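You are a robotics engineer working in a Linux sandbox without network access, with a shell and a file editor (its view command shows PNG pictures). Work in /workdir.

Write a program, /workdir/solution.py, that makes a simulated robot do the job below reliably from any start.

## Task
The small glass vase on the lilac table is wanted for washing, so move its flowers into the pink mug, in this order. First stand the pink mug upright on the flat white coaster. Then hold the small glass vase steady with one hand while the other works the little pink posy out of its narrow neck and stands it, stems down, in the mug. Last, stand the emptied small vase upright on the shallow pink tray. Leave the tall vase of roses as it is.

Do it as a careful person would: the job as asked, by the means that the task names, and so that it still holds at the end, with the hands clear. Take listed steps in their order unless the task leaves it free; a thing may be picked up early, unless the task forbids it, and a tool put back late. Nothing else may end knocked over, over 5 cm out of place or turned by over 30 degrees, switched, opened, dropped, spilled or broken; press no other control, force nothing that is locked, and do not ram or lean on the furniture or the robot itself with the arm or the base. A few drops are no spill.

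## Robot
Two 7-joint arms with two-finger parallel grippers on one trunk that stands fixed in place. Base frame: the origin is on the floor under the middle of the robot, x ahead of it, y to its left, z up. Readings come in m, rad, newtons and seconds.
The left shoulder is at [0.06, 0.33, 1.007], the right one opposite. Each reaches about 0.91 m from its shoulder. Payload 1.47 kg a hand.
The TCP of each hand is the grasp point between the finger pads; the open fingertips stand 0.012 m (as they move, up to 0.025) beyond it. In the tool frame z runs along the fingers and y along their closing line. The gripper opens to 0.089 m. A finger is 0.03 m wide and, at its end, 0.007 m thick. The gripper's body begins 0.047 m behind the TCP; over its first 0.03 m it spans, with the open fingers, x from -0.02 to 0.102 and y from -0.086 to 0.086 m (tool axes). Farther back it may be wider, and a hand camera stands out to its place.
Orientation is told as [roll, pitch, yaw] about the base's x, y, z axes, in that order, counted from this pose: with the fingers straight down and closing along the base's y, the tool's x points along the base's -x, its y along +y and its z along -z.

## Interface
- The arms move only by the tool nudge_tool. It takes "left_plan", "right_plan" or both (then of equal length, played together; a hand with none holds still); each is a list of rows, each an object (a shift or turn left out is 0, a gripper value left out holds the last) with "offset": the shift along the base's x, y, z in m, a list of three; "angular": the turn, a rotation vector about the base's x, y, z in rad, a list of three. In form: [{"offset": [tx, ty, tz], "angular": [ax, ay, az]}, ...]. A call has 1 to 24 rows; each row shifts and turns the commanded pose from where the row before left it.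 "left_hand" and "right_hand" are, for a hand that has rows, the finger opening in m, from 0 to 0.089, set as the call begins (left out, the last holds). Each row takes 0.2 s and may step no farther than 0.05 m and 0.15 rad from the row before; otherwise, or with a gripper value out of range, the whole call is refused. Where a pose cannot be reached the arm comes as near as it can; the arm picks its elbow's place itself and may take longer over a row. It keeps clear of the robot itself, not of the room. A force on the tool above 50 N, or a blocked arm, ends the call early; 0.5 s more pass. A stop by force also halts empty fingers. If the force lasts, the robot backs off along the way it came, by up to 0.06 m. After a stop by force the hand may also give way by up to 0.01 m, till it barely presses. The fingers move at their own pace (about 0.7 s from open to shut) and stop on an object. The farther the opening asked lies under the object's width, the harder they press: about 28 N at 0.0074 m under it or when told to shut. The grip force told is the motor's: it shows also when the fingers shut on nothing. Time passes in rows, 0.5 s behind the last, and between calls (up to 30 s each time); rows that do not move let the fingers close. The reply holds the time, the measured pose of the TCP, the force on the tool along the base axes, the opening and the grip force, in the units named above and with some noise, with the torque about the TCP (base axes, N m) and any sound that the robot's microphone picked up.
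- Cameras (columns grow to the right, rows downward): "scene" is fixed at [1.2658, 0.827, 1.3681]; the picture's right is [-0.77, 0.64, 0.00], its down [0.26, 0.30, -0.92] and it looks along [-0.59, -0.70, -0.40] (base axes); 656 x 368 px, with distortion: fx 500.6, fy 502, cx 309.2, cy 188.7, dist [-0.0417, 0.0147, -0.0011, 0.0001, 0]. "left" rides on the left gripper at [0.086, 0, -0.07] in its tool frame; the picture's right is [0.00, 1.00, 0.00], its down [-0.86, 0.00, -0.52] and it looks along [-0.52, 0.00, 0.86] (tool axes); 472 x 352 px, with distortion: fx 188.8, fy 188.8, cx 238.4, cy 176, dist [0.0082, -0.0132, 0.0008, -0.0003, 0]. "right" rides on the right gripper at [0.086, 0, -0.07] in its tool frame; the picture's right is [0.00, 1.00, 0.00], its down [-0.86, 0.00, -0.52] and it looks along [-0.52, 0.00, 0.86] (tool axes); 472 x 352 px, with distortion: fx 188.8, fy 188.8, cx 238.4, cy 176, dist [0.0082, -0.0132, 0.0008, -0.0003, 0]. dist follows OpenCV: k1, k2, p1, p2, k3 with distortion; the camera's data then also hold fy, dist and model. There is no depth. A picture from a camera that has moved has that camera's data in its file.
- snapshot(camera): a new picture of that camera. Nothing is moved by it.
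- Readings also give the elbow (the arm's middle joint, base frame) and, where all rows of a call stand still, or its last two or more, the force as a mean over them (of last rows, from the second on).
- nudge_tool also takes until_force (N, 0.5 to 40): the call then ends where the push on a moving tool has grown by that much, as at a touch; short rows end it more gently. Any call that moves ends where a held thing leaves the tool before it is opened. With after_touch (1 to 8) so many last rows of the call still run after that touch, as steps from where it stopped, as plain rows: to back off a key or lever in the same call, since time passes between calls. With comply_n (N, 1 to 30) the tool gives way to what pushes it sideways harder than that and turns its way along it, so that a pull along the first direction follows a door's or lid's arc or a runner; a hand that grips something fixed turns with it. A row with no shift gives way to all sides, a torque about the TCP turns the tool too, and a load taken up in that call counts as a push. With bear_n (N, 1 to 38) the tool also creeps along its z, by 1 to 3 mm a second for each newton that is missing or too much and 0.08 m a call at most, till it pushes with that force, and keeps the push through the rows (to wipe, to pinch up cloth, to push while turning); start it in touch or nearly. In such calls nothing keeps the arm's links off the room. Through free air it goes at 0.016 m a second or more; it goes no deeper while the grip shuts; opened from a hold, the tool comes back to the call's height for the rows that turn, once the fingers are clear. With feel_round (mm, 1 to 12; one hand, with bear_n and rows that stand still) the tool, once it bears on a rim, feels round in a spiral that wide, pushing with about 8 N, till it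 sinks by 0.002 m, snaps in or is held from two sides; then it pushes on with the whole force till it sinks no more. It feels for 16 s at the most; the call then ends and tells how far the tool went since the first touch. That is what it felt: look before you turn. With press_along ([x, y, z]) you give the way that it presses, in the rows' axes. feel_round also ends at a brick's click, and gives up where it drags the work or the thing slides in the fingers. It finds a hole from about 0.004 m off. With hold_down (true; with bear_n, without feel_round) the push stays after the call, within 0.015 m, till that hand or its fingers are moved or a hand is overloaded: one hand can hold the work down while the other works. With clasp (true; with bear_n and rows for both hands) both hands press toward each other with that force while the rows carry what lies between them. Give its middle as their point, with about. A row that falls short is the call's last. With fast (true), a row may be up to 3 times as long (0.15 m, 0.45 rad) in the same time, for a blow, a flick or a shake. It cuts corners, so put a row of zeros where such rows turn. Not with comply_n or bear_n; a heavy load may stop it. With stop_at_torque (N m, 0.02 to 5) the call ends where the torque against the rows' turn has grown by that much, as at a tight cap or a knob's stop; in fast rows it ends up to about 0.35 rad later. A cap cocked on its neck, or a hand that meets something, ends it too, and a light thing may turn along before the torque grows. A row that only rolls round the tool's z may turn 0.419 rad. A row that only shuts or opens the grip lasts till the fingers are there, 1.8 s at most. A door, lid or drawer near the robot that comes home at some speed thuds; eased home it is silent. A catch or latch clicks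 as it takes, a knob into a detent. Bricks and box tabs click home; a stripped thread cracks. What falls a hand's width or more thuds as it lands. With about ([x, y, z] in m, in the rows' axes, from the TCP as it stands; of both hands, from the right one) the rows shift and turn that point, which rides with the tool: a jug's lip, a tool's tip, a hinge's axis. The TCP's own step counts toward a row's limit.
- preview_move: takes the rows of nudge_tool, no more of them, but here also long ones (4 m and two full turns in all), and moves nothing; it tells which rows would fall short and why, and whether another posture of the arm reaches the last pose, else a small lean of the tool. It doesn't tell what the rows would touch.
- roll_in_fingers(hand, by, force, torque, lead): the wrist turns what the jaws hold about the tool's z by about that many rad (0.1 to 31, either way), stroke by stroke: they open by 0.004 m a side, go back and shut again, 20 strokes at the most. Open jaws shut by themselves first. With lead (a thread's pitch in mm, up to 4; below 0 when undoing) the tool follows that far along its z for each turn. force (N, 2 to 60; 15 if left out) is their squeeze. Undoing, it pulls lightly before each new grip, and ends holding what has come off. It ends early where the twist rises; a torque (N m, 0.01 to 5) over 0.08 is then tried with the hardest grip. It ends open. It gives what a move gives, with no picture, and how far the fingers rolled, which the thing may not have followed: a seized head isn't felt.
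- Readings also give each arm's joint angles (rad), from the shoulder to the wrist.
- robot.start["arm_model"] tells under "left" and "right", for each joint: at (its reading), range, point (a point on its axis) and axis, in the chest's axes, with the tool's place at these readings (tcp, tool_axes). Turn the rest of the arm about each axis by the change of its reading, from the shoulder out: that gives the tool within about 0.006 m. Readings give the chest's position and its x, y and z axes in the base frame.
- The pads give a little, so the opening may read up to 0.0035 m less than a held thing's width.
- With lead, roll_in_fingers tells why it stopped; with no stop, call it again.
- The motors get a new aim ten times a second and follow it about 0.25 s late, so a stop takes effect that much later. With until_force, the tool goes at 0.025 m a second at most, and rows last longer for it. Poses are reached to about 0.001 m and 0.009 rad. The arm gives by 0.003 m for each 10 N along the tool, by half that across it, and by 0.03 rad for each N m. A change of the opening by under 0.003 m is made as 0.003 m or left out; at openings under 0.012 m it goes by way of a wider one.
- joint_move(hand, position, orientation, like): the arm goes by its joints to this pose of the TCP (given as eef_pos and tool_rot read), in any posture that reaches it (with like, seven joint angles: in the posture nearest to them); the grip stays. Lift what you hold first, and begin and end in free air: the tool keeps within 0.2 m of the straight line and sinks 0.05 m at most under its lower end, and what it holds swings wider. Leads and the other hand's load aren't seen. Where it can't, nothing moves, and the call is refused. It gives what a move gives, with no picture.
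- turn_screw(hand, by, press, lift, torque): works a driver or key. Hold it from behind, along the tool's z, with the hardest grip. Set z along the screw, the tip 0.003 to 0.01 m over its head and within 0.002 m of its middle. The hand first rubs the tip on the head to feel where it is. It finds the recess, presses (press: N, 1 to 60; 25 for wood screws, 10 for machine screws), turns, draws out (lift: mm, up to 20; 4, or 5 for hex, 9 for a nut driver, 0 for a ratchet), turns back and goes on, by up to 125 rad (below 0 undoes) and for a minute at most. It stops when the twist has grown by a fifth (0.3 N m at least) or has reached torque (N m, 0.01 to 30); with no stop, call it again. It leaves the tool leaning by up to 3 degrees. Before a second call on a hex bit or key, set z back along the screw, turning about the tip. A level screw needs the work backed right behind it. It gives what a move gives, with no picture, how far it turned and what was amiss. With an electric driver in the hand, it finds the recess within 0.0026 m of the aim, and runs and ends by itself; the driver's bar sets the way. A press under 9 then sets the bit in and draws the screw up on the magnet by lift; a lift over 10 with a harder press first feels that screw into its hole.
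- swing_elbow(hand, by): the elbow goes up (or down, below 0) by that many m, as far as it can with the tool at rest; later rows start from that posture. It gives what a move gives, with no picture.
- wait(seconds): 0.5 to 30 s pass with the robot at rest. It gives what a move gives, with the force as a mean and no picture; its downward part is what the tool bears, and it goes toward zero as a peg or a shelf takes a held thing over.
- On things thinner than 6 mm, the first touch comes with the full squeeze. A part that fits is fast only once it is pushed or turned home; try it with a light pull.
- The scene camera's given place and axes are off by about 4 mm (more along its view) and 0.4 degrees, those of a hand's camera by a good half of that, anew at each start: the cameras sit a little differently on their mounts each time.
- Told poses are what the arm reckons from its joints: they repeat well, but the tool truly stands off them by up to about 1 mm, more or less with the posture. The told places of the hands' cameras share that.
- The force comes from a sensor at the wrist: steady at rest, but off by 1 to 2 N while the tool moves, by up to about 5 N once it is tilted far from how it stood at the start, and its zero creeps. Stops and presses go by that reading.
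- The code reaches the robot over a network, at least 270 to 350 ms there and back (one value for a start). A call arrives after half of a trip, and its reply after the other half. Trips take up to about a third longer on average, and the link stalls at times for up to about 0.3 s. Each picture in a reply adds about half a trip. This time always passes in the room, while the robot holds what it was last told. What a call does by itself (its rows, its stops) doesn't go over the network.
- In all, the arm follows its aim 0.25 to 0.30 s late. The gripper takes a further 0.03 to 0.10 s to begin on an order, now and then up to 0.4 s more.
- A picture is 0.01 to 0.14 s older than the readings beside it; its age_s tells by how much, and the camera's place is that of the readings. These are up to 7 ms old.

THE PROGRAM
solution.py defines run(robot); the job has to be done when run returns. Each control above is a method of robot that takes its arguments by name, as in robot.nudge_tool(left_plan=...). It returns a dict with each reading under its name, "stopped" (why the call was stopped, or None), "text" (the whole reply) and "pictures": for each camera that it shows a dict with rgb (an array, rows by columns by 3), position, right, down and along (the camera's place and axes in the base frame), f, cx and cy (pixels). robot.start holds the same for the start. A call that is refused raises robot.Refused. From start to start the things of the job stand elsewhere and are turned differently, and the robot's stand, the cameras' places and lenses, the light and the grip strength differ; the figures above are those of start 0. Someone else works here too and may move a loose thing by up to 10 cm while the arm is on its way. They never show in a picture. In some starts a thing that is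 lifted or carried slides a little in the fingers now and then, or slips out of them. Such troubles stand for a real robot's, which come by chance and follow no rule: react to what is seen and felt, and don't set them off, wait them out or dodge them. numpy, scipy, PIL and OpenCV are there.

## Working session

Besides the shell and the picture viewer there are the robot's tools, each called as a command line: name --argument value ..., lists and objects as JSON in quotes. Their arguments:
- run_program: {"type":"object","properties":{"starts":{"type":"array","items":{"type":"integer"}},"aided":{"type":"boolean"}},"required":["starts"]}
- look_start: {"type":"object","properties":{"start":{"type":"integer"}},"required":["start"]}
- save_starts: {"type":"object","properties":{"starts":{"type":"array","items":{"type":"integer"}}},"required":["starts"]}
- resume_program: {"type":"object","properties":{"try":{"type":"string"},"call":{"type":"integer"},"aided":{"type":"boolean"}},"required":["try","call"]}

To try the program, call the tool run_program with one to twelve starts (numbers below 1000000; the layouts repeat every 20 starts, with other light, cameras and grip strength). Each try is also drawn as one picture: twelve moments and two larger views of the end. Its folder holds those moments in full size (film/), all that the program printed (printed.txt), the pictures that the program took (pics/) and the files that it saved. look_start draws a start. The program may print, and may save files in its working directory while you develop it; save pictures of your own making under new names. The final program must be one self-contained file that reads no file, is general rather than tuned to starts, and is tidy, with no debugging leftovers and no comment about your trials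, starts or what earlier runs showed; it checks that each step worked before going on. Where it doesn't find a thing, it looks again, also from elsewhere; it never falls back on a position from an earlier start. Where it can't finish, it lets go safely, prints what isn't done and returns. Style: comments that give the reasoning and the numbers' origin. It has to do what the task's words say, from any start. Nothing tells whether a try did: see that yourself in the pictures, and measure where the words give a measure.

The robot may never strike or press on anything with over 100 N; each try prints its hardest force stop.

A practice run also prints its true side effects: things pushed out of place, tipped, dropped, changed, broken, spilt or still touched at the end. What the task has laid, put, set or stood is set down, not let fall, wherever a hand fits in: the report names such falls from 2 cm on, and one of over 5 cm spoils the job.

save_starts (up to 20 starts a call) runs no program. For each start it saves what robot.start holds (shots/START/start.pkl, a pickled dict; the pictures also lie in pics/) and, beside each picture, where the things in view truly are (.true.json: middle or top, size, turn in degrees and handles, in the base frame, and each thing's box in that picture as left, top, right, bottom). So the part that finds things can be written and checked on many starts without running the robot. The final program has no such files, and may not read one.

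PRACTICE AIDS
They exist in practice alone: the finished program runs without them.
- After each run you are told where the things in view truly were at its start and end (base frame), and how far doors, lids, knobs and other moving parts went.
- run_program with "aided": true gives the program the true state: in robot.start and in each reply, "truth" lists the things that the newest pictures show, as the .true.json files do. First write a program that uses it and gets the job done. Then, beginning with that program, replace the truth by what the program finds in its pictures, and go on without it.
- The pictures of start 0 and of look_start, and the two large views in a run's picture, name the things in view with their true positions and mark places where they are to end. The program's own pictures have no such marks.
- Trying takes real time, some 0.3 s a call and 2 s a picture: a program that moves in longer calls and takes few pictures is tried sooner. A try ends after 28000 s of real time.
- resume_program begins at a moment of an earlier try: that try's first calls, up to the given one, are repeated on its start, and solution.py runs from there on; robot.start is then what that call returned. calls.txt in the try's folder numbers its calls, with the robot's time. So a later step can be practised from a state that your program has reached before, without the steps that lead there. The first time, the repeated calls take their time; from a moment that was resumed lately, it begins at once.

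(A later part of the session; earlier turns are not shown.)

```bash
cd /workdir/dev; cat src/c_plan.py src/d_arms.py
```

```text
# ---------------------------------------------------------------------------------------------
# Planning
# ---------------------------------------------------------------------------------------------

TIGHT = 0.008    # the least gap accepted: about twice the cameras' error
ROOMY = 0.025    # a wider gap than this is no better
BLOCKED = -1.0
HANDLE_ASIDE = deg(54)   # up to this far off the fingers' direction the mug's handle misses them by 2 cm


def surroundings(things, name):
    """The solids of all that does not belong to the mug, or to the vase."""
    own = [name] + ["handle"] * (name == "mug") + ["heads"] * ("heads" in things and posy_holder(things) == name)
    return solids(things, without=own)


def room_at(side, name, grips, opening, prisms, other_balls=None):
    """The gap around a hand that comes down from above and runs up to these grips."""
    before, near = run_up(name, grips)
    poses = np.concatenate([np.linspace(aloft(before), before, 4)[:-1], np.linspace(before, near, 4), [grips]])
    room = gap(arm_balls(side, poses, opening), prisms, other_balls).min(0)
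    return np.where(spare_reach(side, poses).min(0) > 0.001, np.minimum(room, ROOMY), BLOCKED)


def awkwardness(side, grips):
    """A cost for the wrist.  A level hand in line with its arm is at the limit of two wrist joints,
    so a yaw some 30 degrees inward of the arm is best; a stretched arm has no play left."""
    inward = INWARD[side] * (grips[..., 3] - bearing(side, grips))
    return (0.3 * np.abs(inward - deg(30)) + 0.3 * (inward < deg(12))
            + np.maximum(0, 1 - spare_reach(side, grips) / 0.03))


def cost_of(side, grips, room):
    return np.where(room >= TIGHT, awkwardness(side, grips) + 2 * (1 - room / ROOMY), np.inf)


def swept_by(side, way, turn):
    """The balls that the arm and the mug pass through on this way, up to the flowers' height."""
    poses = between(whole_route("mug", way)[1:-1], 5)
    balls = np.concatenate([arm_balls(side, poses, OPEN), load_of("mug", turn)(poses)], -2).reshape(-1, 4)
    return balls[balls[:, 2] - balls[:, 3] < FLY - 0.06]


def whole_route(name, way):
    """A way from grip to release, with the hand's coming and going."""
    before, after = run_up(name, way[0])[0], run_up(name, way[-1])[0]
    return [aloft(before), before, *way, after, aloft(after)]


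def backing_off(pose):
    """The right hand's way up from the mug."""
    before, near = run_up("mug", pose)
    return [near, before, aloft(before)]


def steadying_balls(pose):
    """The balls of the right arm while it holds the mug at this pose, and as it backs off."""
    return arm_balls("right", np.array([pose, *backing_off(pose)]), OPEN).reshape(-1, 4)


def cheapest_first(cost, most):
    """The indices of the possible choices in an array of costs."""
    order = np.argsort(cost, axis=None)[:most]
    return [np.unravel_index(i, cost.shape) for i in order if np.isfinite(cost.flat[i])]


def level_yaws(side, place):
    """Yaws for a nearly level hand: inward of the arm, since the wrist cannot swing through that line."""
    return bearing(side, place)[..., None] + INWARD[side] * deg(np.arange(4, 75, 5))


def carry_path(side, start, end, opening, load, prisms, other_balls):
    """Waypoints from start to end that keep the arm and its load clear: straight if that is roomy,
    else by the best single corner.  load gives the load's balls at the hand's poses."""
    def room(poses):
        balls = np.concatenate([arm_balls(side, poses, opening), load(poses)], -2)
        gaps = np.where(spare_reach(side, poses) > 0.001, gap(balls, prisms, other_balls), BLOCKED)
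        return np.minimum(gaps.min(0), ROOMY)

    straight, ends = room(between([start, end], 10)), room(np.array([start, end]))
    if ends < TIGHT / 2:
        return None
    if straight >= max(TIGHT / 2, min(0.015, ends) - 0.001):
        return [start, end]
    x, y, yaw = np.meshgrid(np.arange(0.5, 0.9, 0.055), np.arange(-0.27, 0.33, 0.055),
                            np.linspace(start[3], end[3], 3))
    corners = stack(x, y, max(start[2], end[2]), yaw, start[4]).reshape(-1, 5)
    corners = corners[room(corners[None]) >= TIGHT / 2]
    if len(corners):
        rooms = room(between(np.broadcast_arrays(start, corners, end), 10))
        length = apart(corners, start) + apart(corners, end)
        best = np.argmin(np.where(rooms >= TIGHT / 2, length - 10 * rooms, np.inf))
        if rooms[best] >= max(TIGHT / 2, straight + 0.002):
            return [start, corners[best], end]
    return [start, end] if straight >= TIGHT / 2 else None


def load_of(name, turn=0.0, with_posy=False):
    """With the posy in it, the vase is reckoned to have slid down to 3 mm over the table."""
    sag = with_posy * (LIFT["with posy"] - 0.003)
    return lambda poses: placed(outline(name, with_posy), carried(name, shifted(poses, up=-sag), turn))


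def low_carry(side, grip, release, name, load, lift, prisms, other_balls):
    """The whole way from a grip, or from above it if the thing is in the air, to the release; or None."""
    height = TABLE + GRIP[name][0] + lift
    path = carry_path(side, shifted(grip, up=height - grip[2]), shifted(release, up=height - release[2]),
                      WIDTH[name], load, prisms, other_balls)
    return path and [grip, *path, release]


def handle_off_line(place, handle):
    """How far a mug's handle is from pointing away from the right hand when that comes level."""
    return np.abs(wrap(handle - bearing("right", place) - deg(20)))


def mug_moves(side, things, goal, other_balls, grip=None):
    """Ways to stand the mug at goal, the best first; from the given grip, if it is held already.

    The pitch stays the same all the way, which keeps the mug upright.  The handle has to lie
    ahead of the fingers, and to end pointing away from the right arm, so that those fingers can
    later pass down beside the mug."""
    mug = things["mug"]
    around = surroundings(things, "mug")
    if grip is None:
        pitch = deg(np.arange(30, 76, 5))[:, None]
        grips = grip_pose("mug", mug, bearing(side, mug) + INWARD[side] * deg(np.arange(-100, 141, 10)), pitch)
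        aside = np.abs(wrap(mug[3] - grips[..., 3]))
        take = (cost_of(side, grips, room_at(side, "mug", grips, OPEN, around, other_balls))
                + np.where(aside < HANDLE_ASIDE, 0.5 * aside, np.inf) + np.abs(pitch - deg(55)))
    else:
        pitch, grips, take = grip[4].reshape(1, 1), grip.reshape(1, 1, 5), np.zeros((1, 1))
    turn = wrap(mug[3] - grips[..., 3])
    releases = grip_pose("mug", goal, bearing(side, goal) + INWARD[side] * deg(np.arange(-70, 81, 10)), pitch)
    put = cost_of(side, releases, room_at(side, "mug", releases, OPEN, around, other_balls))
    handle = releases[:, None, :, 3] + turn[:, :, None]
    off_line = handle_off_line(goal, handle)
    standing = placed(outline("mug"), stack(goal[0], goal[1], goal[2] + 0.005, handle))
    fits = gap(standing, solids(things, without=("mug", "handle", "coaster"))) >= TIGHT
    cost = take[:, :, None] + put[:, None, :] + np.where(fits & (off_line < HANDLE_ASIDE), 0.6 * off_line, np.inf)
    for p, i, j in cheapest_first(cost, 12):
        way = low_carry(side, grips[p, i], releases[p, j], "mug", load_of("mug", turn[p, i]), LIFT["mug"],
                        around, other_balls)
        if way:
            yield way


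def vase_moves(side, things, goal, other_balls, grip=None):
    """Ways to stand the vase at goal, the best first; from the given grip, if it is held already."""
    with_posy = posy_holder(things) == "vase"
    around = surroundings(things, "vase")
    if grip is None:
        # A steeper hand gets its box over the tray; at 20 degrees its palm is just under the heads.
        pitch = np.array([[HOLD_PITCH], [deg(14)]])
        grips = grip_pose("vase", things["vase"], level_yaws(side, things["vase"]), pitch)
        take = cost_of(side, grips, room_at(side, "vase", grips, OPEN, around, other_balls)) + 4 * pitch
    else:
        pitch, grips, take = grip[4].reshape(1, 1), grip.reshape(1, 1, 5), np.zeros((1, 1))
    releases = grip_pose("vase", goal, level_yaws(side, goal), pitch)
    put = cost_of(side, releases, room_at(side, "vase", releases, OPEN, around, other_balls))
    for p, i, j in cheapest_first(take[:, :, None] + put[:, None, :], 4):
        way = low_carry(side, grips[p, i], releases[p, j], "vase", load_of("vase", with_posy=with_posy),
                        LIFT["with posy" if with_posy else "vase"], around, other_balls)
        if way:
            yield way


def wall_moves(side, things, goal, other_balls, grip=None):
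    """Ways to shift the mug straight to goal while the posy stands in it, the best first."""
    mug, around = things["mug"], surroundings(things, "mug")
    grips = grip_pose("wall", mug, level_yaws(side, mug), 0.0) if grip is None else grip[None]
    releases = grip_pose("wall", goal, grips[:, 3], 0.0)
    aside = np.abs(wrap(mug[3] - grips[:, 3]))
    room = np.minimum(*(room_at(side, "wall", poses, OPEN, around, other_balls) for poses in (grips, releases)))
    for (i,) in cheapest_first(cost_of(side, grips, room) + np.where(aside < 1.3 * HANDLE_ASIDE, aside, np.inf), 4):
        height = TABLE + GRIP["wall"][0] + LIFT["with posy"]
        yield [grips[i], shifted(grips[i], up=height - grips[i, 2]),
               shifted(releases[i], up=height - releases[i, 2]), releases[i]]


def two_hand_costs(things, spots, right_balls=None):
    """For the vase at each spot: the left hand's grips on it, the right hand's grips on the stems,
    and the cost of every pair of them."""
    around = solids(things, without=("vase", "heads"))
    holds = grip_pose("vase", spots[:, None], level_yaws("left", spots), HOLD_PITCH)
    pinches = grip_pose("stems", spots[:, None], level_yaws("right", spots), 0.0)
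    left = cost_of("left", holds, room_at("left", "vase", holds, OPEN, around, right_balls))
    right = cost_of("right", pinches, room_at("right", "stems", pinches, STEMS_OPENING, around))
    angle = pinches[:, None, :, 3] - holds[:, :, None, 3]
    crowding = np.where(angle >= HANDS_APART, 2 * np.maximum(0, HANDS_APART + deg(10) - angle), np.inf)
    return holds, pinches, left[:, :, None] + right[:, None, :] + crowding


# In the right hand the stems lie this far ahead of the TCP and end this far below it.
STEMS_AHEAD, STEMS_BELOW = 0.008, 0.078
# The open fingers go down this far beside the mug, to get out from under the flower heads.
DUCK = 0.028


def posy_load(poses):
    centre = shifted(poses, ahead=STEMS_AHEAD)
    balls = rings((0.02, 0.004 - STEMS_BELOW), (0.015, -0.04), (HEADS_RADIUS, 0.015), (HEADS_RADIUS, 0.045))
    return placed(balls, centre[..., :4])


def posy_moves(things, start, left_balls):
    """Ways for the right hand from start to the pose where it lets the posy go, the best first."""
    mug = things["mug"]
    rim = mug[2] + MUG_HEIGHT
    yaws = bearing("right", mug) + deg(np.arange(4, 75, 5))
    releases = shifted(stack(mug[0], mug[1], rim + FINGER_HALF_WIDTH + 0.002, yaws, 0), ahead=-STEMS_AHEAD)
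    room = room_at("right", "stems", shifted(releases, up=-DUCK), OPEN, solids(things, without=("mug", "heads")), left_balls)
    cost = cost_of("right", shifted(releases, up=-DUCK), room)
    height = rim + STEMS_BELOW + 0.018
    raised = shifted(start, up=max(0, height - start[2]))
    for (i,) in cheapest_first(cost, 4):
        path = carry_path("right", raised, shifted(releases[i], up=height - releases[i, 2]), 0.03, posy_load,
                          solids(things, without=("heads",)), left_balls)
        if path:
            yield [start, *path, releases[i]]


def pulled_out(pinch):
    """The right hand's pose once the stems' ends are a finger's breadth over the vase's lip."""
    return shifted(pinch, ahead=-0.02, up=0.078, right=0.004)


def two_hand_plans(things, spot, right_balls):
    """Pairs of the left hand's hold and the right hand's pinch for the vase at spot, from which the
    posy can go on to the mug, the best first.  right_balls is where the right arm is until then."""
    holds, pinches, cost = two_hand_costs(things, spot[None], right_balls)
    for _, i, j in cheapest_first(cost, 4):
        hold, pinch = holds[0, i], pinches[0, j]
        way = next(posy_moves({**things, "vase": spot}, pulled_out(pinch), arm_balls("left", hold, WIDTH["vase"])), None)
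        if way:
            yield hold, pinch, way


def free_spots(things, right_balls, later=None, at_mug=None, within=1.0):
    """Spots for the vase, the best first: on the open table, out of the right arm's way, near to
    where it stands and, unless later is None, with room for both hands once the things stand so."""
    x, y = np.meshgrid(np.arange(0.56, 0.85, 0.025), np.arange(-0.2, 0.31, 0.025))
    spots = stack(x, y, TABLE, 0).reshape(-1, 4)
    standing = placed(outline("vase", with_posy=True), spots + [0, 0, 0.003, 0])
    room = gap(standing, solids(things, without=("vase", "heads")), right_balls)
    spots = spots[(room >= ROOMY * 0.9) & (apart(spots, things["coaster"]) > 0.11) & (apart(spots, things["vase"]) < within)]
    cost = 3 * apart(spots, things["vase"])
    if later and len(spots):
        cost += two_hand_costs(later, spots)[2].min((1, 2))
    for (i,) in cheapest_first(cost, 15):
        if not later or any(two_hand_plans(later, spots[i], at_mug)):
            yield spots[i]

# ---------------------------------------------------------------------------------------------
# Moving the arms
# ---------------------------------------------------------------------------------------------

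# The length of a row, which lasts 0.2 s.
BRISK, STEADY, GENTLE, CAREFUL, CREEP = 0.045, 0.022, 0.014, 0.01, 0.002
FINGERS_DOWN = np.diag([-1.0, 1.0, -1.0])    # the tool's axes where its orientation reads zero


def subdivided(waypoints, step):
    """Evenly spaced poses along the legs.  A turn of 3 rad counts as a metre, and no row may turn
    by more than 0.15 rad."""
    poses = []
    for a, b in zip(waypoints, waypoints[1:]):
        length, turn = np.linalg.norm(b[:3] - a[:3]), np.linalg.norm(b[3:] - a[3:])
        rows = max(1, length / step, turn / min(0.13, 6 * step))
        poses += list(np.linspace(a, b, int(np.ceil(rows)) + 1)[1:])
    return poses


class Arms:
    """The robot's controls in terms of five-number poses, and its newest readings."""

    def __init__(self, robot):
        self.robot = robot
        self.readings = dict(robot.start)
        self.home_joints = {}

    def call(self, control, **arguments):
        try:
            reply = getattr(self.robot, control)(**arguments)
        except self.robot.Refused as refusal:
            raise Trouble(f"the robot refused a move ({refusal})") from None
        self.readings.update(reply)
        return reply

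    def frame(self, side):
        """The TCP and the tool's axes (as rows)."""
        rotation = Rotation.from_euler("xyz", self.readings[f"{side}_tool_rot"]).as_matrix()
        return np.array(self.readings[f"{side}_eef_pos"]), (rotation @ FINGERS_DOWN).T

    def pose(self, side):
        position, (x, y, z) = self.frame(side)
        yaw = HOME[side][3] + wrap(np.arctan2(y[0], -y[1]) - HOME[side][3])
        return np.array([*position, yaw, np.arctan2(-z[2], x[2])])

    def opening(self, side):
        return self.readings[f"{side}_opening"]

    def balls(self, side):
        return arm_balls(side, self.pose(side), self.opening(side))

    def wrist_hangs(self, side):
        """With the sixth joint bent the other way, the wrist is under a level hand instead of over it."""
        return self.readings[f"{side}_joint angles"][5] < 0

    def rows(self, side, poses):
        frames = [self.frame(side)] + [(pose[:3], axes(pose)) for pose in poses]
        return [{"offset": (b - a).tolist(), "angular": Rotation.from_matrix(to.T @ fro).as_rotvec().tolist()}
                for (a, fro), (b, to) in zip(frames, frames[1:])]

    def can_follow(self, side, waypoints):
        """Ask the robot whether the arm can pass through these poses.  A preview takes 24 rows, so
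        the spare ones go to the legs that turn most."""
        points = [self.pose(side), *waypoints]
        turns = np.linalg.norm(np.diff(points, axis=0)[:, 3:], axis=1) + 0.01
        counts = 1 + np.floor((24 - len(waypoints)) * turns / turns.sum()).astype(int)
        poses = np.concatenate([np.linspace(a, b, n + 1)[1:] for a, b, n in zip(points, points[1:], counts)])
        reply = self.robot.preview_move(**{f"{side}_plan": self.rows(side, poses)})
        return not reply.get(f"{side} hand would fall short")

    def send(self, side, poses, opening=None, touch=None):
        """Play the poses, 24 to a call.  Gives the reason for an early stop, or None."""
        for first in range(0, len(poses), 24):
            arguments = {f"{side}_plan": self.rows(side, poses[first:first + 24])}
            if opening is not None:
                arguments[f"{side}_hand"] = float(opening)
            if touch:
                arguments["until_force"] = touch
            stopped = self.call("nudge_tool", **arguments)["stopped"]
            if stopped:
                return stopped
        return None

    def move(self, side, waypoints, step, opening=None):
        stopped = self.send(side, subdivided([self.pose(side), *waypoints], step), opening)
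        self.check_arrival(side, waypoints[-1], stopped)

    def check_arrival(self, side, pose, stopped):
        miss = self.pose(side) - pose
        if np.linalg.norm(miss[:3]) > 0.006 or np.linalg.norm(miss[3:]) > deg(4):
            raise Trouble(f"the {side} hand did not get where it was sent ({stopped or 'out of reach'})")

    def lower_until_touch(self, side, pose):
        """Creep toward the pose; tells whether something was felt.  4 N is twice the sensor's
        error on the move."""
        near = shifted(pose, up=min(0.01, self.pose(side)[2] - pose[2]))
        poses = subdivided([self.pose(side), near], 2 * CREEP) + subdivided([near, pose], CREEP)
        return bool(self.send(side, poses, touch=4.0))

    def straddle(self, side, pose):
        """Bring the open fingers along both sides of the mug, where they have 5 mm to spare.  If one
        lands on it, go back and try that much farther to either side."""
        start = self.pose(side)
        for aside in (0.0, 0.005, -0.005):
            way = [shifted(start, right=aside), shifted(pose, right=aside)]
            if not self.send(side, subdivided([self.pose(side), *way], CAREFUL), touch=5.0):
                return
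            self.move(side, way[:1], CAREFUL)
        raise Trouble(f"the {side} hand's fingers do not pass the mug")

    def fingers(self, side, opening):
        """Set the fingers, and give the opening at which they came to rest."""
        self.call("nudge_tool", **{f"{side}_plan": [{"offset": [0, 0, 0]}] * 2, f"{side}_hand": float(opening)})
        return self.opening(side)

    def fly(self, side, pose, opening=None):
        """Rise clear of the things and go to a pose up there."""
        if np.linalg.norm(self.pose(side) - pose) > 0.03:
            self.move(side, [aloft(self.pose(side)), pose], BRISK, opening)

    def go_home(self, side):
        """A move by the joints gives the arm the posture that the plans count on: at first, and
        whenever it has come home in another one."""
        joints = f"{side}_joint angles"
        if side in self.home_joints:
            self.fly(side, HOME[side])
            if np.abs(self.readings[joints] - self.home_joints[side]).max() < 0.3:
                return
        rotation = Rotation.from_matrix(axes(HOME[side]).T @ FINGERS_DOWN)
        self.call("joint_move", hand=side, position=HOME[side][:3].tolist(),
                  orientation=rotation.as_euler("xyz").tolist(), like=HOME_POSTURE)
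        self.home_joints[side] = np.array(self.readings[joints])
```

```bash
cd /workdir/dev; cat src/e_eyes.py; cat src/y_log.py src/x_exp.py build.py ed.py key.sh
```

```text
# ---------------------------------------------------------------------------------------------
# Seeing: each thing's outline is fitted to the pictures of all three cameras at once
# ---------------------------------------------------------------------------------------------

# What the arms can reach of the table, as its middle and its half sizes.
WORK_AREA, WORK_REACH = np.array([0.71, 0.02, TABLE, 0]), (0.29, 0.46)
NAMES = ("heads", "mug", "vase", "tray", "coaster")      # the taller ones first, since they hide the others
SUPPORT = {"mug": ("coaster", COASTER_HEIGHT), "vase": ("tray", TRAY_FLOOR)}    # what may be under a thing
SYMMETRY = {"coaster": deg(90), "tray": deg(180)}        # the turn after which a thing looks the same
HEADS_FALLEN = 0.04      # the height of the flower heads' middle if the posy lay on the table

# A thing is first sought within the cameras' error of where it is expected, then as far off as
# somebody may have moved it.  A mug on the coaster may have crept some way in between.
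NEAR, CREPT, FAR = 0.016, 0.05, 0.13
# Evidence counts 1 for a whole, clear outline in one picture; the patterned cloth gives up to this.
CLEAR = 0.3
# The evidence that a centimetre's shift has to gain.  The flat things need more, since the stripes
# mimic their edges.
STAY = {"heads": 0.06, "mug": 0.06, "vase": 0.06, "tray": 0.2, "coaster": 0.2}
SPHERE = unit(np.array([corner for corner in product((-1, 0, 1), repeat=3) if any(corner)]))


def ramp(value, zero_at, one_at):
    return np.clip((value - zero_at) / (one_at - zero_at), 0, 1)


class View:
    """A picture as maps of colour, with its camera and with what stands in that camera's way."""

    def __init__(self, picture, arms, shift):
        self.picture, self.position = picture, np.array(picture["position"])
        self.axes = np.array([picture["right"], picture["down"], picture["along"]])
        self.centre = np.array([picture["cx"], picture["cy"]]) + shift
        self.maps = self.colour_maps(picture["rgb"])
        self.arms_depth = self.depth_image(arms[:, None, :3] + (arms[:, None, 3:] + 0.005) * SPHERE)
        if np.linalg.norm(arms[:, :3] - self.position, axis=1).min() < 0.1:
            self.arms_depth[-40:] = 0        # a hand's camera has the palm in its lowest rows
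        self.depth = self.arms_depth

    def colour_maps(self, rgb):
        """Colours are logarithms, relative to the runner's white stripes.  As (magenta, warmth, light):
        pink stripes and tray (0.18, 0.2, -0.2), lilac table (0.2, -0.1, -0.3), mug (0.35, 0.3, -0.6),
        its lining (0, 0.15, -0.6), flower heads (0.45, 0.6, -1.2), coaster (0, -0.07, 0.1)."""
        colour = np.log(cv2.GaussianBlur(rgb.astype(np.float32), (0, 0), 0.6) + 4)
        u, v, depth = self.project(grid(WORK_AREA, (0.3, 0.3), 0.005)[:, :3])
        table = sample(colour, u, v)[(depth > 0) & (sample(np.ones_like(colour[..., 0]), u, v) == 1)]
        plain = table[np.abs(table @ [0.5, -1, 0.5]) < 0.06]
        if len(plain) > 50:
            colour -= np.median(plain[plain[:, 1] >= np.median(plain[:, 1])], axis=0)
        red, green, blue = cv2.split(colour)
        magenta, warmth, light = (red + blue) / 2 - green, red - blue, (red + green + blue) / 3
        petals = ramp(red - green - 0.4 * light, 0.85, 1.05) * ramp(magenta, 0.15, 0.25)
        glaze = ramp(red - green + magenta, 0.46, 0.6) * (1 - petals)
        table = ramp(light, -1.3, -1.0) * ramp(warmth, 0.45, 0.33) * ramp(red - green + magenta, 0.62, 0.5)
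        return {"table": table, "glaze": glaze, "petals": petals,
                "plain": table * ramp(magenta, 0.13, 0.06),
                "pink": ramp(magenta, 0.05, 0.11) * ramp(warmth, -0.02, 0.1) * (1 - petals),
                "handle": ramp(red - green, 0.15, 0.4) * (1 - petals),
                # These count by their difference across an edge; a difference of 1 is a clear one.
                "magenta": magenta / 0.12, "green": -magenta / 0.12, "blue": blue / 0.15,
                "dim": (0.25 * green - 1.25 * red) / 0.15}     # blind to the runner's stripes

    def project(self, points):
        p = self.picture
        x, y, depth = np.moveaxis(((points - self.position) @ self.axes.T).astype(np.float32), -1, 0)
        x, y = (np.clip(c / np.maximum(depth, 0.001), -2, 2) for c in (x, y))
        k1, k2, p1, p2, k3 = map(float, p["dist"])
        r2 = np.minimum(x * x + y * y, 2.6)      # the lens model holds no farther than the corners
        k = 1 + r2 * (k1 + r2 * (k2 + r2 * k3))
        return (p["f"] * (x * k + 2 * p1 * x * y + p2 * (r2 + 2 * x * x)) + self.centre[0],
                p["fy"] * (y * k + p1 * (r2 + 2 * y * y) + 2 * p2 * x * y) + self.centre[1], depth)

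    def depth_image(self, bodies):
        """How far away the nearest of these convex bodies is in each pixel; each is given by points."""
        image = np.full(self.picture["rgb"].shape[:2], np.inf, np.float32)
        u, v, depth = self.project(bodies)
        corners = np.stack([u, v], -1).round().astype(np.int32)
        for i in np.argsort(-depth.mean(-1)):
            if depth[i].min() > 0:
                cv2.fillConvexPoly(image, cv2.convexHull(corners[i]), float(depth[i].min()))
        return image

    def hide(self, things, sought):
        """Let the arms and all things but the sought one block the view."""
        self.depth = np.minimum(self.arms_depth, self.depth_image(bodies_of(things, sought)))

    def pixels(self, points):
        """Where the points fall, and whether they are in sight."""
        u, v, depth = self.project(points)
        return u, v, (depth > 0.02) & (depth < sample(self.depth, u, v, cv2.INTER_NEAREST))


def sample(image, u, v, how=cv2.INTER_LINEAR):
    rows = (-1, u.shape[-1])
    values = cv2.remap(image, u.astype(np.float32).reshape(rows), v.astype(np.float32).reshape(rows), how)
    return values.reshape(u.shape + image.shape[2:])


def grid(middle, reach, step, turns=(0.0,)):
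    """Places around a middle."""
    x, y = (step * np.arange(-round(r / step), round(r / step) + 1) for r in np.broadcast_to(reach, 2))
    x, y, turn = np.meshgrid(x, y, turns)
    return (middle + stack(x, y, 0, turn)).reshape(-1, 4)


def arc(radius, height, first, last, count, rise=0.0):
    """Points of an outline, each followed by its outward direction; x points at the camera."""
    turns = deg(np.linspace(first, last, count))
    c, s = np.cos(turns), np.sin(turns)
    return np.concatenate([stack(radius * c, radius * s, height), unit(stack(c, s, rise))], -1)


def flanks(radius, heights):
    return np.concatenate([arc(radius, height, -90, 90, 2) for height in heights])


def rectangle(half_x, half_y, height):
    along, sign = np.meshgrid(np.linspace(-0.8, 0.8, 6), (-1, 1))
    return np.concatenate([stack(sign * half_x, along * half_y, height, sign, 0, 0),
                           stack(along * half_x, sign * half_y, height, 0, sign, 0)]).reshape(-1, 6)


def filling(half_x, half_y, height):
    """Points within a rectangle, in a spiral that no stripes can line up with."""
    n = np.arange(40)
    x, y = np.cos(2.4 * n), np.sin(2.4 * n)
    scale = np.sqrt((n + 0.5) / len(n)) / np.maximum(np.abs(x), np.abs(y))
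    return stack(x * scale * (half_x - 0.006), y * scale * (half_y - 0.006), height, 0, 0, 0)


# Each part of an outline: its points, the colour just inside, the map that falls across it, and the
# sines of the camera's elevation at which it is useless and at which it is good.
FROM_ABOVE, FROM_ASIDE, ALWAYS = (0.15, 0.4), (0.93, 0.85), (-2, -1)
GLASS = [(np.concatenate([flanks(VASE_RADIUS, (0.012, 0.02, 0.028, 0.036, 0.044, 0.052)),
                          arc(0.024, 0.002, -60, 60, 5, -1)]), None, "dim", ALWAYS)]
OUTLINES = {
    "heads": [(arc(0.046, 0, 0, 337.5, 16), "petals", "petals", ALWAYS)],
    "mug": [(arc(0.0372, MUG_HEIGHT, 0, 340, 18), "plain", "green", FROM_ABOVE),
            (np.concatenate([flanks(MUG_RADIUS, (0.012, 0.026, 0.04, 0.054, 0.068)),
                             arc(0.037, 0.003, -60, 60, 6, -1)]), "glaze", "magenta", FROM_ASIDE)],
    "tray": [(rectangle(*TRAY_HALF, TRAY_HEIGHT / 2), "pink", "pink", ALWAYS),
             (filling(*TRAY_HALF, TRAY_HEIGHT / 2), "pink", None, ALWAYS)],
    "coaster": [(rectangle(COASTER_HALF, COASTER_HALF, COASTER_HEIGHT), "plain", "blue", FROM_ABOVE),
                (filling(COASTER_HALF, COASTER_HALF, COASTER_HEIGHT), "plain", None, FROM_ABOVE)],
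    "vase": GLASS + [(arc(0.024, VASE_HEIGHT, 120, 240, 5, 1), None, "dim", ALWAYS)],
    "vase with stems": GLASS + [(flanks(0.005, (0.02, 0.028, 0.047, 0.055)), None, "dim", ALWAYS)],
}


def rate(model, views, places, margin, nearness=0):
    """The evidence for a thing at each place, and how many views' worth of its outline is in sight.

    Colours are read at the margin's distance inside and outside of the outline.  A point scores
    1 for a clear edge, -0.5 for a wrong colour, and 0 if it is hidden."""
    evidence, in_sight = np.zeros((2, len(places)))
    total = sum(len(points) for points, _, contrast, _ in OUTLINES[model] if contrast)
    for view in views:
        ray = view.position - places[:, :3] - [0, 0, OUTLINES[model][0][0][0, 2]]
        distance = np.linalg.norm(ray, axis=1)
        facing = places if model in SYMMETRY else stack(*places[:, :3].T, np.arctan2(ray[:, 1], ray[:, 0]))
        width = max(margin, 1.3 * np.median(distance) / view.picture["f"])      # at least a pixel
        for points, colour, contrast, elevations in OUTLINES[model]:
            inside, outside = (placed(with_radius(points[:, :3] + side * width * points[:, 3:], 0), facing)[..., :3]
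                               for side in (-1, 1))
            if model == "tray":      # its outline is the foot of the near walls and the top of the far ones
                rise = np.sign(dot(outside - inside, inside - view.position)) * [0, 0, TRAY_HEIGHT * 0.45]
                inside, outside = inside + rise, outside + rise
            u, v, seen = view.pixels(inside)
            edge = 0
            if contrast:
                u_out, v_out, seen_out = view.pixels(outside)
                edge = np.clip(sample(view.maps[contrast], u, v) - sample(view.maps[contrast], u_out, v_out), -1, 1)
                seen &= seen_out
            score = edge - 0.25
            if colour:
                right = sample(view.maps[colour], u, v)
                wrong = np.maximum(sample(view.maps["table"], u, v) - right, 0)
                score = right * edge - (0.5 if contrast else 1.2) * wrong
            share = ramp(ray[:, 2] / distance, *elevations) / total
            evidence += share * (seen * score).sum(1) * (0.4 / distance.mean()) ** nearness
            in_sight += share * seen.sum(1) * bool(contrast)
    return evidence, in_sight


def search(model, views, middle, reach, stay=0.0):
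    """The best place within reach of a middle, and its evidence.  The best spots of a coarse grid are
    followed down to a millimetre, where near cameras count most.  Each centimetre away from the
    middle costs the evidence given as stay."""
    def rated(places, margin, nearness):
        margin = max(margin, 0.014 * (model == "heads"))         # the petals make a ragged outline
        turned = np.abs(places[:, 3] - middle[3]) * COASTER_HALF
        return rate(model, views, places, margin, nearness)[0] - stay * np.hypot(apart(places, middle), turned) / 0.01

    coarse = 0.005 if model.startswith("vase") or stay else 0.01
    turns = np.arange(0, SYMMETRY[model], deg(15)) if model in SYMMETRY and not stay else (0.0,)
    places = grid(middle, reach, coarse, turns)
    ratings = np.concatenate([rated(part, coarse, 0) for part in np.array_split(places, 1 + len(places) // 2000)])
    results = []
    for _ in range(1 if stay else 3):
        place = places[np.argmax(ratings)]
        ratings[apart(places, place) < 0.03] = -np.inf
        for step in (0.0035, 0.0012):
            around = grid(place, 2 * step, step, np.arange(-2, 3) * step / COASTER_HALF if model in SYMMETRY else (0.0,))
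            fine = rated(around, 1.3 * step, 1.5)
            place = np.average(around, axis=0, weights=np.exp((fine - fine.max()) / 0.02))
        results.append((place, rated(place[None], 0.005, 0)[0]))
    return max(results, key=lambda result: result[1])


def bodies_of(things, but=None):
    """Points around each of the things that can hide others, with 2 mm to spare."""
    shapes = {"mug": (MUG_RADIUS, 0, MUG_HEIGHT), "vase": (VASE_RADIUS, 0, VASE_HEIGHT),
              "heads": (HEADS_RADIUS - 0.005, -0.02, HEADS_HALF_HEIGHT)}
    return np.reshape([[things[name][:3] + arc(radius + 0.002, height, 0, 330, 12)[:, :3] for height in heights]
                       for name, (radius, *heights) in shapes.items() if name in things and name != but], (-1, 24, 3))


def handle_turn(views, mug, stay):
    """The turn at which the mug's handle shows best beside its body.  Any other than the given one
    costs up to stay."""
    bow, turns = deg(np.linspace(-60, 60, 7)), deg(np.arange(-180, 180, 4.0))
    handle = stack(MUG_RADIUS + 0.033 * np.cos(bow), 0, 0.052 + 0.033 * np.sin(bow), 0)
    points = placed(handle, mug + stack(0, 0, 0, turns))[..., :3]
    evidence = np.zeros(len(turns))
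    for view in views:
        u, v, seen = view.pixels(points)
        body = view.depth_image(bodies_of({"mug": mug}))
        seen &= np.isinf(sample(body, u, v, cv2.INTER_NEAREST))
        ray = view.position - mug[:3] - [0, 0, MUG_HEIGHT]
        # A level view cannot tell a handle that points at it from one that points away.
        evidence += ramp(unit(ray)[2], 0.2, 0.6) * 0.4 / np.linalg.norm(ray) * (seen * (sample(view.maps["handle"], u, v) - 0.55)).mean(1)
    evidence = np.convolve(np.pad(evidence, 1, "wrap"), [0.25, 0.5, 0.25], "valid")
    return wrap(mug[3] + turns[np.argmax(evidence - stay * np.minimum(1, np.abs(turns) / deg(45)))])


def model_of(name, things):
    """Flowers that stand at their usual height, and not over the mug, have the vase under them."""
    if name != "vase" or "heads" not in things or abs(things["heads"][2] - TABLE - HEADS_ABOVE_FOOT) > 0.03:
        return name
    return name if "mug" in things and apart(things["heads"], things["mug"]) < 0.06 else "vase with stems"


def at_height(place, height):
    return np.array([place[0], place[1], TABLE + height, place[3]])


def settled(name, things):
    """A thing's place once it rests on what is under it."""
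    place = things[name]
    if name == "heads":      # on the mug's rim they rest a little higher than in the vase
        on_rim = "mug" in things and apart(place, things["mug"]) < HEADS_RADIUS
        return at_height(place, min(place[2] - TABLE, HEADS_ABOVE_FOOT + 0.012 * on_rim))
    support, height = SUPPORT.get(name, (None, 0))
    return at_height(place, height if support in things and apart(place, things[support]) < 0.04 else 0)


class Eyes:
    def __init__(self, arms):
        self.arms = arms
        self.shifts = {}       # camera: the correction of its picture, in pixels
        self.in_sight = {}     # thing: how many views' worth of its outline the last look had

    def view(self, camera):
        picture = self.arms.call("snapshot", camera=camera)["pictures"][camera]
        return View(picture, np.concatenate([self.arms.balls(side) for side in HOME]), self.shifts.get(camera, 0))

    def look(self, expected, in_hand, stacked):
        """Where the things are.  One that is hidden is taken to be where it is expected; one that
        is in no picture although its place is in plain sight is left out.  stacked tells that the
        mug has been stood on the coaster."""
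        views = [self.view(camera) for camera in ("scene", "left", "right")]
        things = {name: place if name in in_hand else settled(name, expected) for name, place in expected.items()}
        for name in (name for name in NAMES if name not in in_hand):
            for view in views:
                view.hide(things, name)
            if name == "coaster" and stacked and {"mug", "coaster"} <= set(expected) & set(things):
                things[name] = self.find_coaster_under_mug(views, expected, things["mug"])
            else:
                things[name] = self.find(name, views, things, creeping=stacked and name == "mug")
            if things[name] is None:
                del things[name]
        if not self.shifts and len(things) == len(NAMES):
            self.shifts["scene"] = self.align(views[0], things)
        return {name: place if name in in_hand else settled(name, things) for name, place in things.items()}

    def find(self, name, views, things, creeping):
        """Seek the thing where it is expected, and farther around unless it shows well there."""
        model, expected = model_of(name, things), things.get(name)
        middle, reach = (WORK_AREA, WORK_REACH) if expected is None else (expected, FAR)
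        if model == "vase with stems":       # the glass is faint, but it can only be under its flowers
            middle, reach = things["heads"], 0.04
        place, evidence, in_sight, stay = None, 0, 0, 0
        if expected is not None:
            near = (CREPT, STAY[name] * NEAR / CREPT) if creeping else (NEAR, STAY[name])
            (place, evidence), stay = search(model, views, expected, *near), 0.25
            in_sight = rate(model, views, place[None], 0.005)[1][0]
            self.note[name] = [evidence, in_sight]
        if place is None or evidence < 0.35 * in_sight or apart(place, expected) > NEAR:
            heights = (HEADS_ABOVE_FOOT, HEADS_FALLEN) if name == "heads" else (0,)
            elsewhere, other = max((search(model, views, at_height(middle, height), reach) for height in heights),
                                   key=lambda result: result[1])
            self.note[name] = self.note.get(name, []) + ['G', other]
            if other > max(evidence, 0) + CLEAR:
                place, evidence, stay = elsewhere, other, 0
        self.in_sight[name] = in_sight
        if place is None or evidence < -CLEAR:
            return None
        if name == "mug":
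            place[3] = handle_turn(views, place, stay)
        return place

    def find_coaster_under_mug(self, views, expected, mug):
        """Only its corners show, and the white stripes mimic those.  So it goes where the mug creeps,
        unless the mug has jumped and the whole coaster is plain to see where it was."""
        self.note["coaster"] = [1]
        if apart(mug, expected["mug"]) > NEAR:
            place, evidence = search("coaster", views, expected["coaster"], NEAR, STAY["coaster"])
            self.note["coaster"] = [evidence, 'J']
            if evidence > 2 * CLEAR:
                return place
        return expected["coaster"] + [*(mug - expected["mug"])[:2], 0, 0]

    def align(self, scene, things):
        """The far-off scene camera errs by up to 2 cm on the table.  This is the shift of its picture
        that makes it agree with the hands' cameras."""
        shifts, centre, evidence = grid(np.zeros(4), 8, 1)[:, :2], scene.centre, 0
        for name in ("mug", "vase", "coaster"):
            scene.hide(things, name)
            scene.centre = (centre + shifts).T[:, :, None]
            evidence += rate(model_of(name, things), [scene], np.tile(things[name], (len(shifts), 1)), 0.004)[0]
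            scene.centre = centre
        return np.average(shifts, axis=0, weights=np.exp((evidence - evidence.max()) / 0.05))



# ---- dev logging ----
import pickle,sys,traceback,time,builtins
LOG=open('log.txt','w');TH={};LOOKS=[]
LIMIT=400
class Stop(Exception):pass
def note(*a):builtins.print(*a,file=LOG,flush=True)
def brief(t):
    return '[%s] y%d t%d'%(' '.join('%.0f'%(1000*v) for v in t['centre']),t['yaw'],t['tilt'])
SHORT={'mug':'mug','coaster':'coa','small glass vase':'vase','pink posy':'posy','nib drying tray':'tray'}
LASTP={}
def true_things(th):
    T={}
    t=th['mug'];a=deg(t['yaw']);T['mug']=np.array([t['centre'][0]-.019*np.cos(a),t['centre'][1]-.019*np.sin(a),TABLE,a])
    for n,k in (('coaster','coaster'),('tray','nib drying tray'),('vase','small glass vase')):
        T[n]=np.array([*th[k]['centre'][:2],TABLE,deg(th[k]['yaw']) if n!='vase' else 0])
    if apart(T['mug'],T['coaster'])<0.03:T['mug'][2]+=COASTER_HEIGHT
    t=th['pink posy'];c=np.array(t['centre'])
    T['heads']=np.array([c[0],c[1],c[2]+0.04*np.cos(deg(t['tilt'])),0])
    if apart(T['heads'],T['vase'])<0.03 and t['tilt']>5:
        T['heads'][:2]+=unit(c[:2]-T['vase'][:2])*0.04*np.sin(deg(t['tilt']))
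    return T
def absorb(rep):
    out=''
    for t in rep.get('truth') or []:
        TH[t['name']]=t
        if t['name'] in SHORT:
            b=brief(t)
            o=LASTP.get(t['name'])
            if o is None or np.abs(np.array(o['centre'])-t['centre']).max()>0.0025 or abs(o['tilt']-t['tilt'])>2 or abs(o['yaw']-t['yaw'])>4:
                out+=' %s%s'%(SHORT[t['name']],b);LASTP[t['name']]=t
    return out
_call=Arms.call;NC=[0];PICS={}
def call(self,control,**a):
    rep=_call(self,control,**a);NC[0]+=1
    ch=absorb(rep)
    if self.readings['clock']>LIMIT:raise Stop
    if control in('snapshot','wait'):
        if control=='snapshot':PICS[a['camera']]=rep['pictures'][a['camera']]
        if ch:note('   snap',ch)
        return rep
    side=a.get('hand') or ('left' if 'left_plan' in a else 'right')
    p=self.pose(side);fr=[f.name for f in traceback.extract_stack()[:-1] if f.name not in('call','send','run','_run','<module>','move','fly','_run_code','_run_module_as_main')][-2:]
    if TH and any(f.name in('pull_posy_out','stand_posy_in_mug') for f in traceback.extract_stack()) and p[2]<0.97 and side=='right':
        a=deg(TH['pink posy']['yaw']);r=axes(p)@(np.array(TH['pink posy']['centre'])-0.006*np.array([np.cos(a),np.sin(a),0])-p[:3])*1000
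        ch+=' REL(f%.0f s%.0f u%.0f) t%d'%(r[2],r[1],r[0],TH['pink posy']['tilt'])
    st=rep['stopped'] or '';st='touch' if 'as much as was asked' in st else st[:150]
    note('%d %.0fs %s %s (%.0f %.0f %.0f y%.0f p%.0f) o%.0f F%s%s%s'%(NC[0],rep['clock'],'/'.join(fr),side[0],*(1000*p[:3]),*np.degrees(p[3:]),1000*self.opening(side),
        np.round(rep[side+'_force']).astype(int).tolist(),' STOP:'+st if st else '',ch))
    return rep
Arms.call=call
_can=Arms.can_follow
def can(self,side,w):
    r=_can(self,side,w);NC[0]+=1
    if not r:note('preview refuses',side,' '.join('(%.2f %.2f %.2f y%.0f p%.0f)'%(*p[:3],*np.degrees(p[3:])) for p in w[2:-2]))
    return r
Arms.can_follow=can
_look=Eyes.look
def look(self,expected,in_hand,stacked):
    self.note={};exp={k:v.copy() for k,v in expected.items()};sh=dict(self.shifts)
    got=_look(self,expected,in_hand,stacked)
    r={k:v for k,v in self.arms.readings.items() if k not in('pictures','text','truth','arm_model')}
    LOOKS.append(dict(pics=dict(PICS),readings=r,expected=exp,in_hand=set(in_hand),stacked=stacked,shifts=sh,got={k:v.copy() for k,v in got.items()},truth=dict(TH),where=[f.name for f in traceback.extract_stack()][-4:-2]))
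    out=''
    for n in NAMES:
        if n not in got:out+=' %s MISSING'%n;continue
        if all(k in TH for k in SHORT):
            T=true_things(TH);e=1000*(got[n]-T[n])[:2];s=SYMMETRY.get(n,2*np.pi);a=np.degrees((got[n][3]-T[n][3]+s/2)%s-s/2)*(n not in('vase','heads'))
            out+=' %s%s %.0f,%.0f%s%s'%(n[0],'*'*(n in in_hand),*e,' %.0f°'%a if abs(a)>5 else '',' BAD' if np.hypot(*e)>(30 if n=='heads' else 14) or abs(a)>20 else '')
        else:out+=' %s%s(%.0f %.0f %.0f°)'%(n[0],'*'*(n in in_hand),*(1000*got[n][:2]),np.degrees(got[n][3]))
    note('look',len(LOOKS)-1,out)
    return got
Eyes.look=look
_run=run
def run(robot):
    note('start',absorb(robot.start))
    global print
    def print(*a,**k):
        builtins.print(*a,**k);note('##',*a)
    C0=TH.get('coaster')
    try:_run(robot)
    except Stop:print('cut off')
    except Exception:traceback.print_exc(file=LOG);print('CRASH')
    finally:
        pickle.dump(LOOKS,open('looks.pkl','wb'))
        if C0:
            T=true_things(TH);note('END coaster drift %.0f mug-coa %.0f posy tilt %d posy-mug %.0f vase-tray %.0f vase tilt %d'%(1000*apart(T['coaster'],np.array(C0['centre'])),1000*apart(T['mug'],T['coaster']),TH['pink posy']['tilt'],1000*apart(T['heads'],T['mug']),1000*apart(T['vase'],T['tray']),TH['small glass vase']['tilt']))

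def run(robot):
    a=Arms(robot)
    def show(w):
        p=a.pose('right');print(w,'%.1f'%a.readings['clock'],p.round(3),'elbow',np.round(a.readings['right_elbow'],2),'model',elbow_and_wrist('right',p)[0].round(2),np.round(a.readings['right_joint angles'],2))
    show('start')
    p=a.pose('right')
    for k in range(2):
        r=a.call('swing_elbow',hand='right',by=float(elbow_and_wrist('right',p)[0][2]-a.readings['right_elbow'][2]));show('swung');print(r['text'][:200])
    a.move('right',[shifted(p,up=0.843-p[2])],STEADY);show('down')
import sys,re
base='a_head b_geom c_plan d_arms e_eyes f_job'
parts={'exp':base+' y_log x_exp','log':base+' y_log','final':base}[sys.argv[1]].split()
s=''.join(open(f'/workdir/dev/src/{n}.py').read() for n in parts)
if sys.argv[1]=='final':s=re.sub(r'(?m)^ *self\.note\[.*\n','',s)
open('/workdir/solution.py','w').write(s)
def sub(fn,*pairs):
    s=open(fn).read()
    for a,b in pairs:
        assert s.count(a)==1,(fn,a,s.count(a));s=s.replace(a,b)
    open(fn,'w').write(s)
def between(fn,a,b,new):
    s=open(fn).read();i=s.index(a);j=s.index(b,i);open(fn,'w').write(s[:i]+new+s[j:])
#!/bin/bash
# key lines of the logs of a run number
for d in $(ls -d /workdir/runs/$1*|sort -V); do echo "== $(basename $d)"; grep -E "${2:-^##|^END|refuses}" $d/log.txt | sed -E 's/ (coa|mug)\[[^]]*\] y-?[0-9]+ t[01]\b//g' | cut -c1-${3:-200}; done
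```

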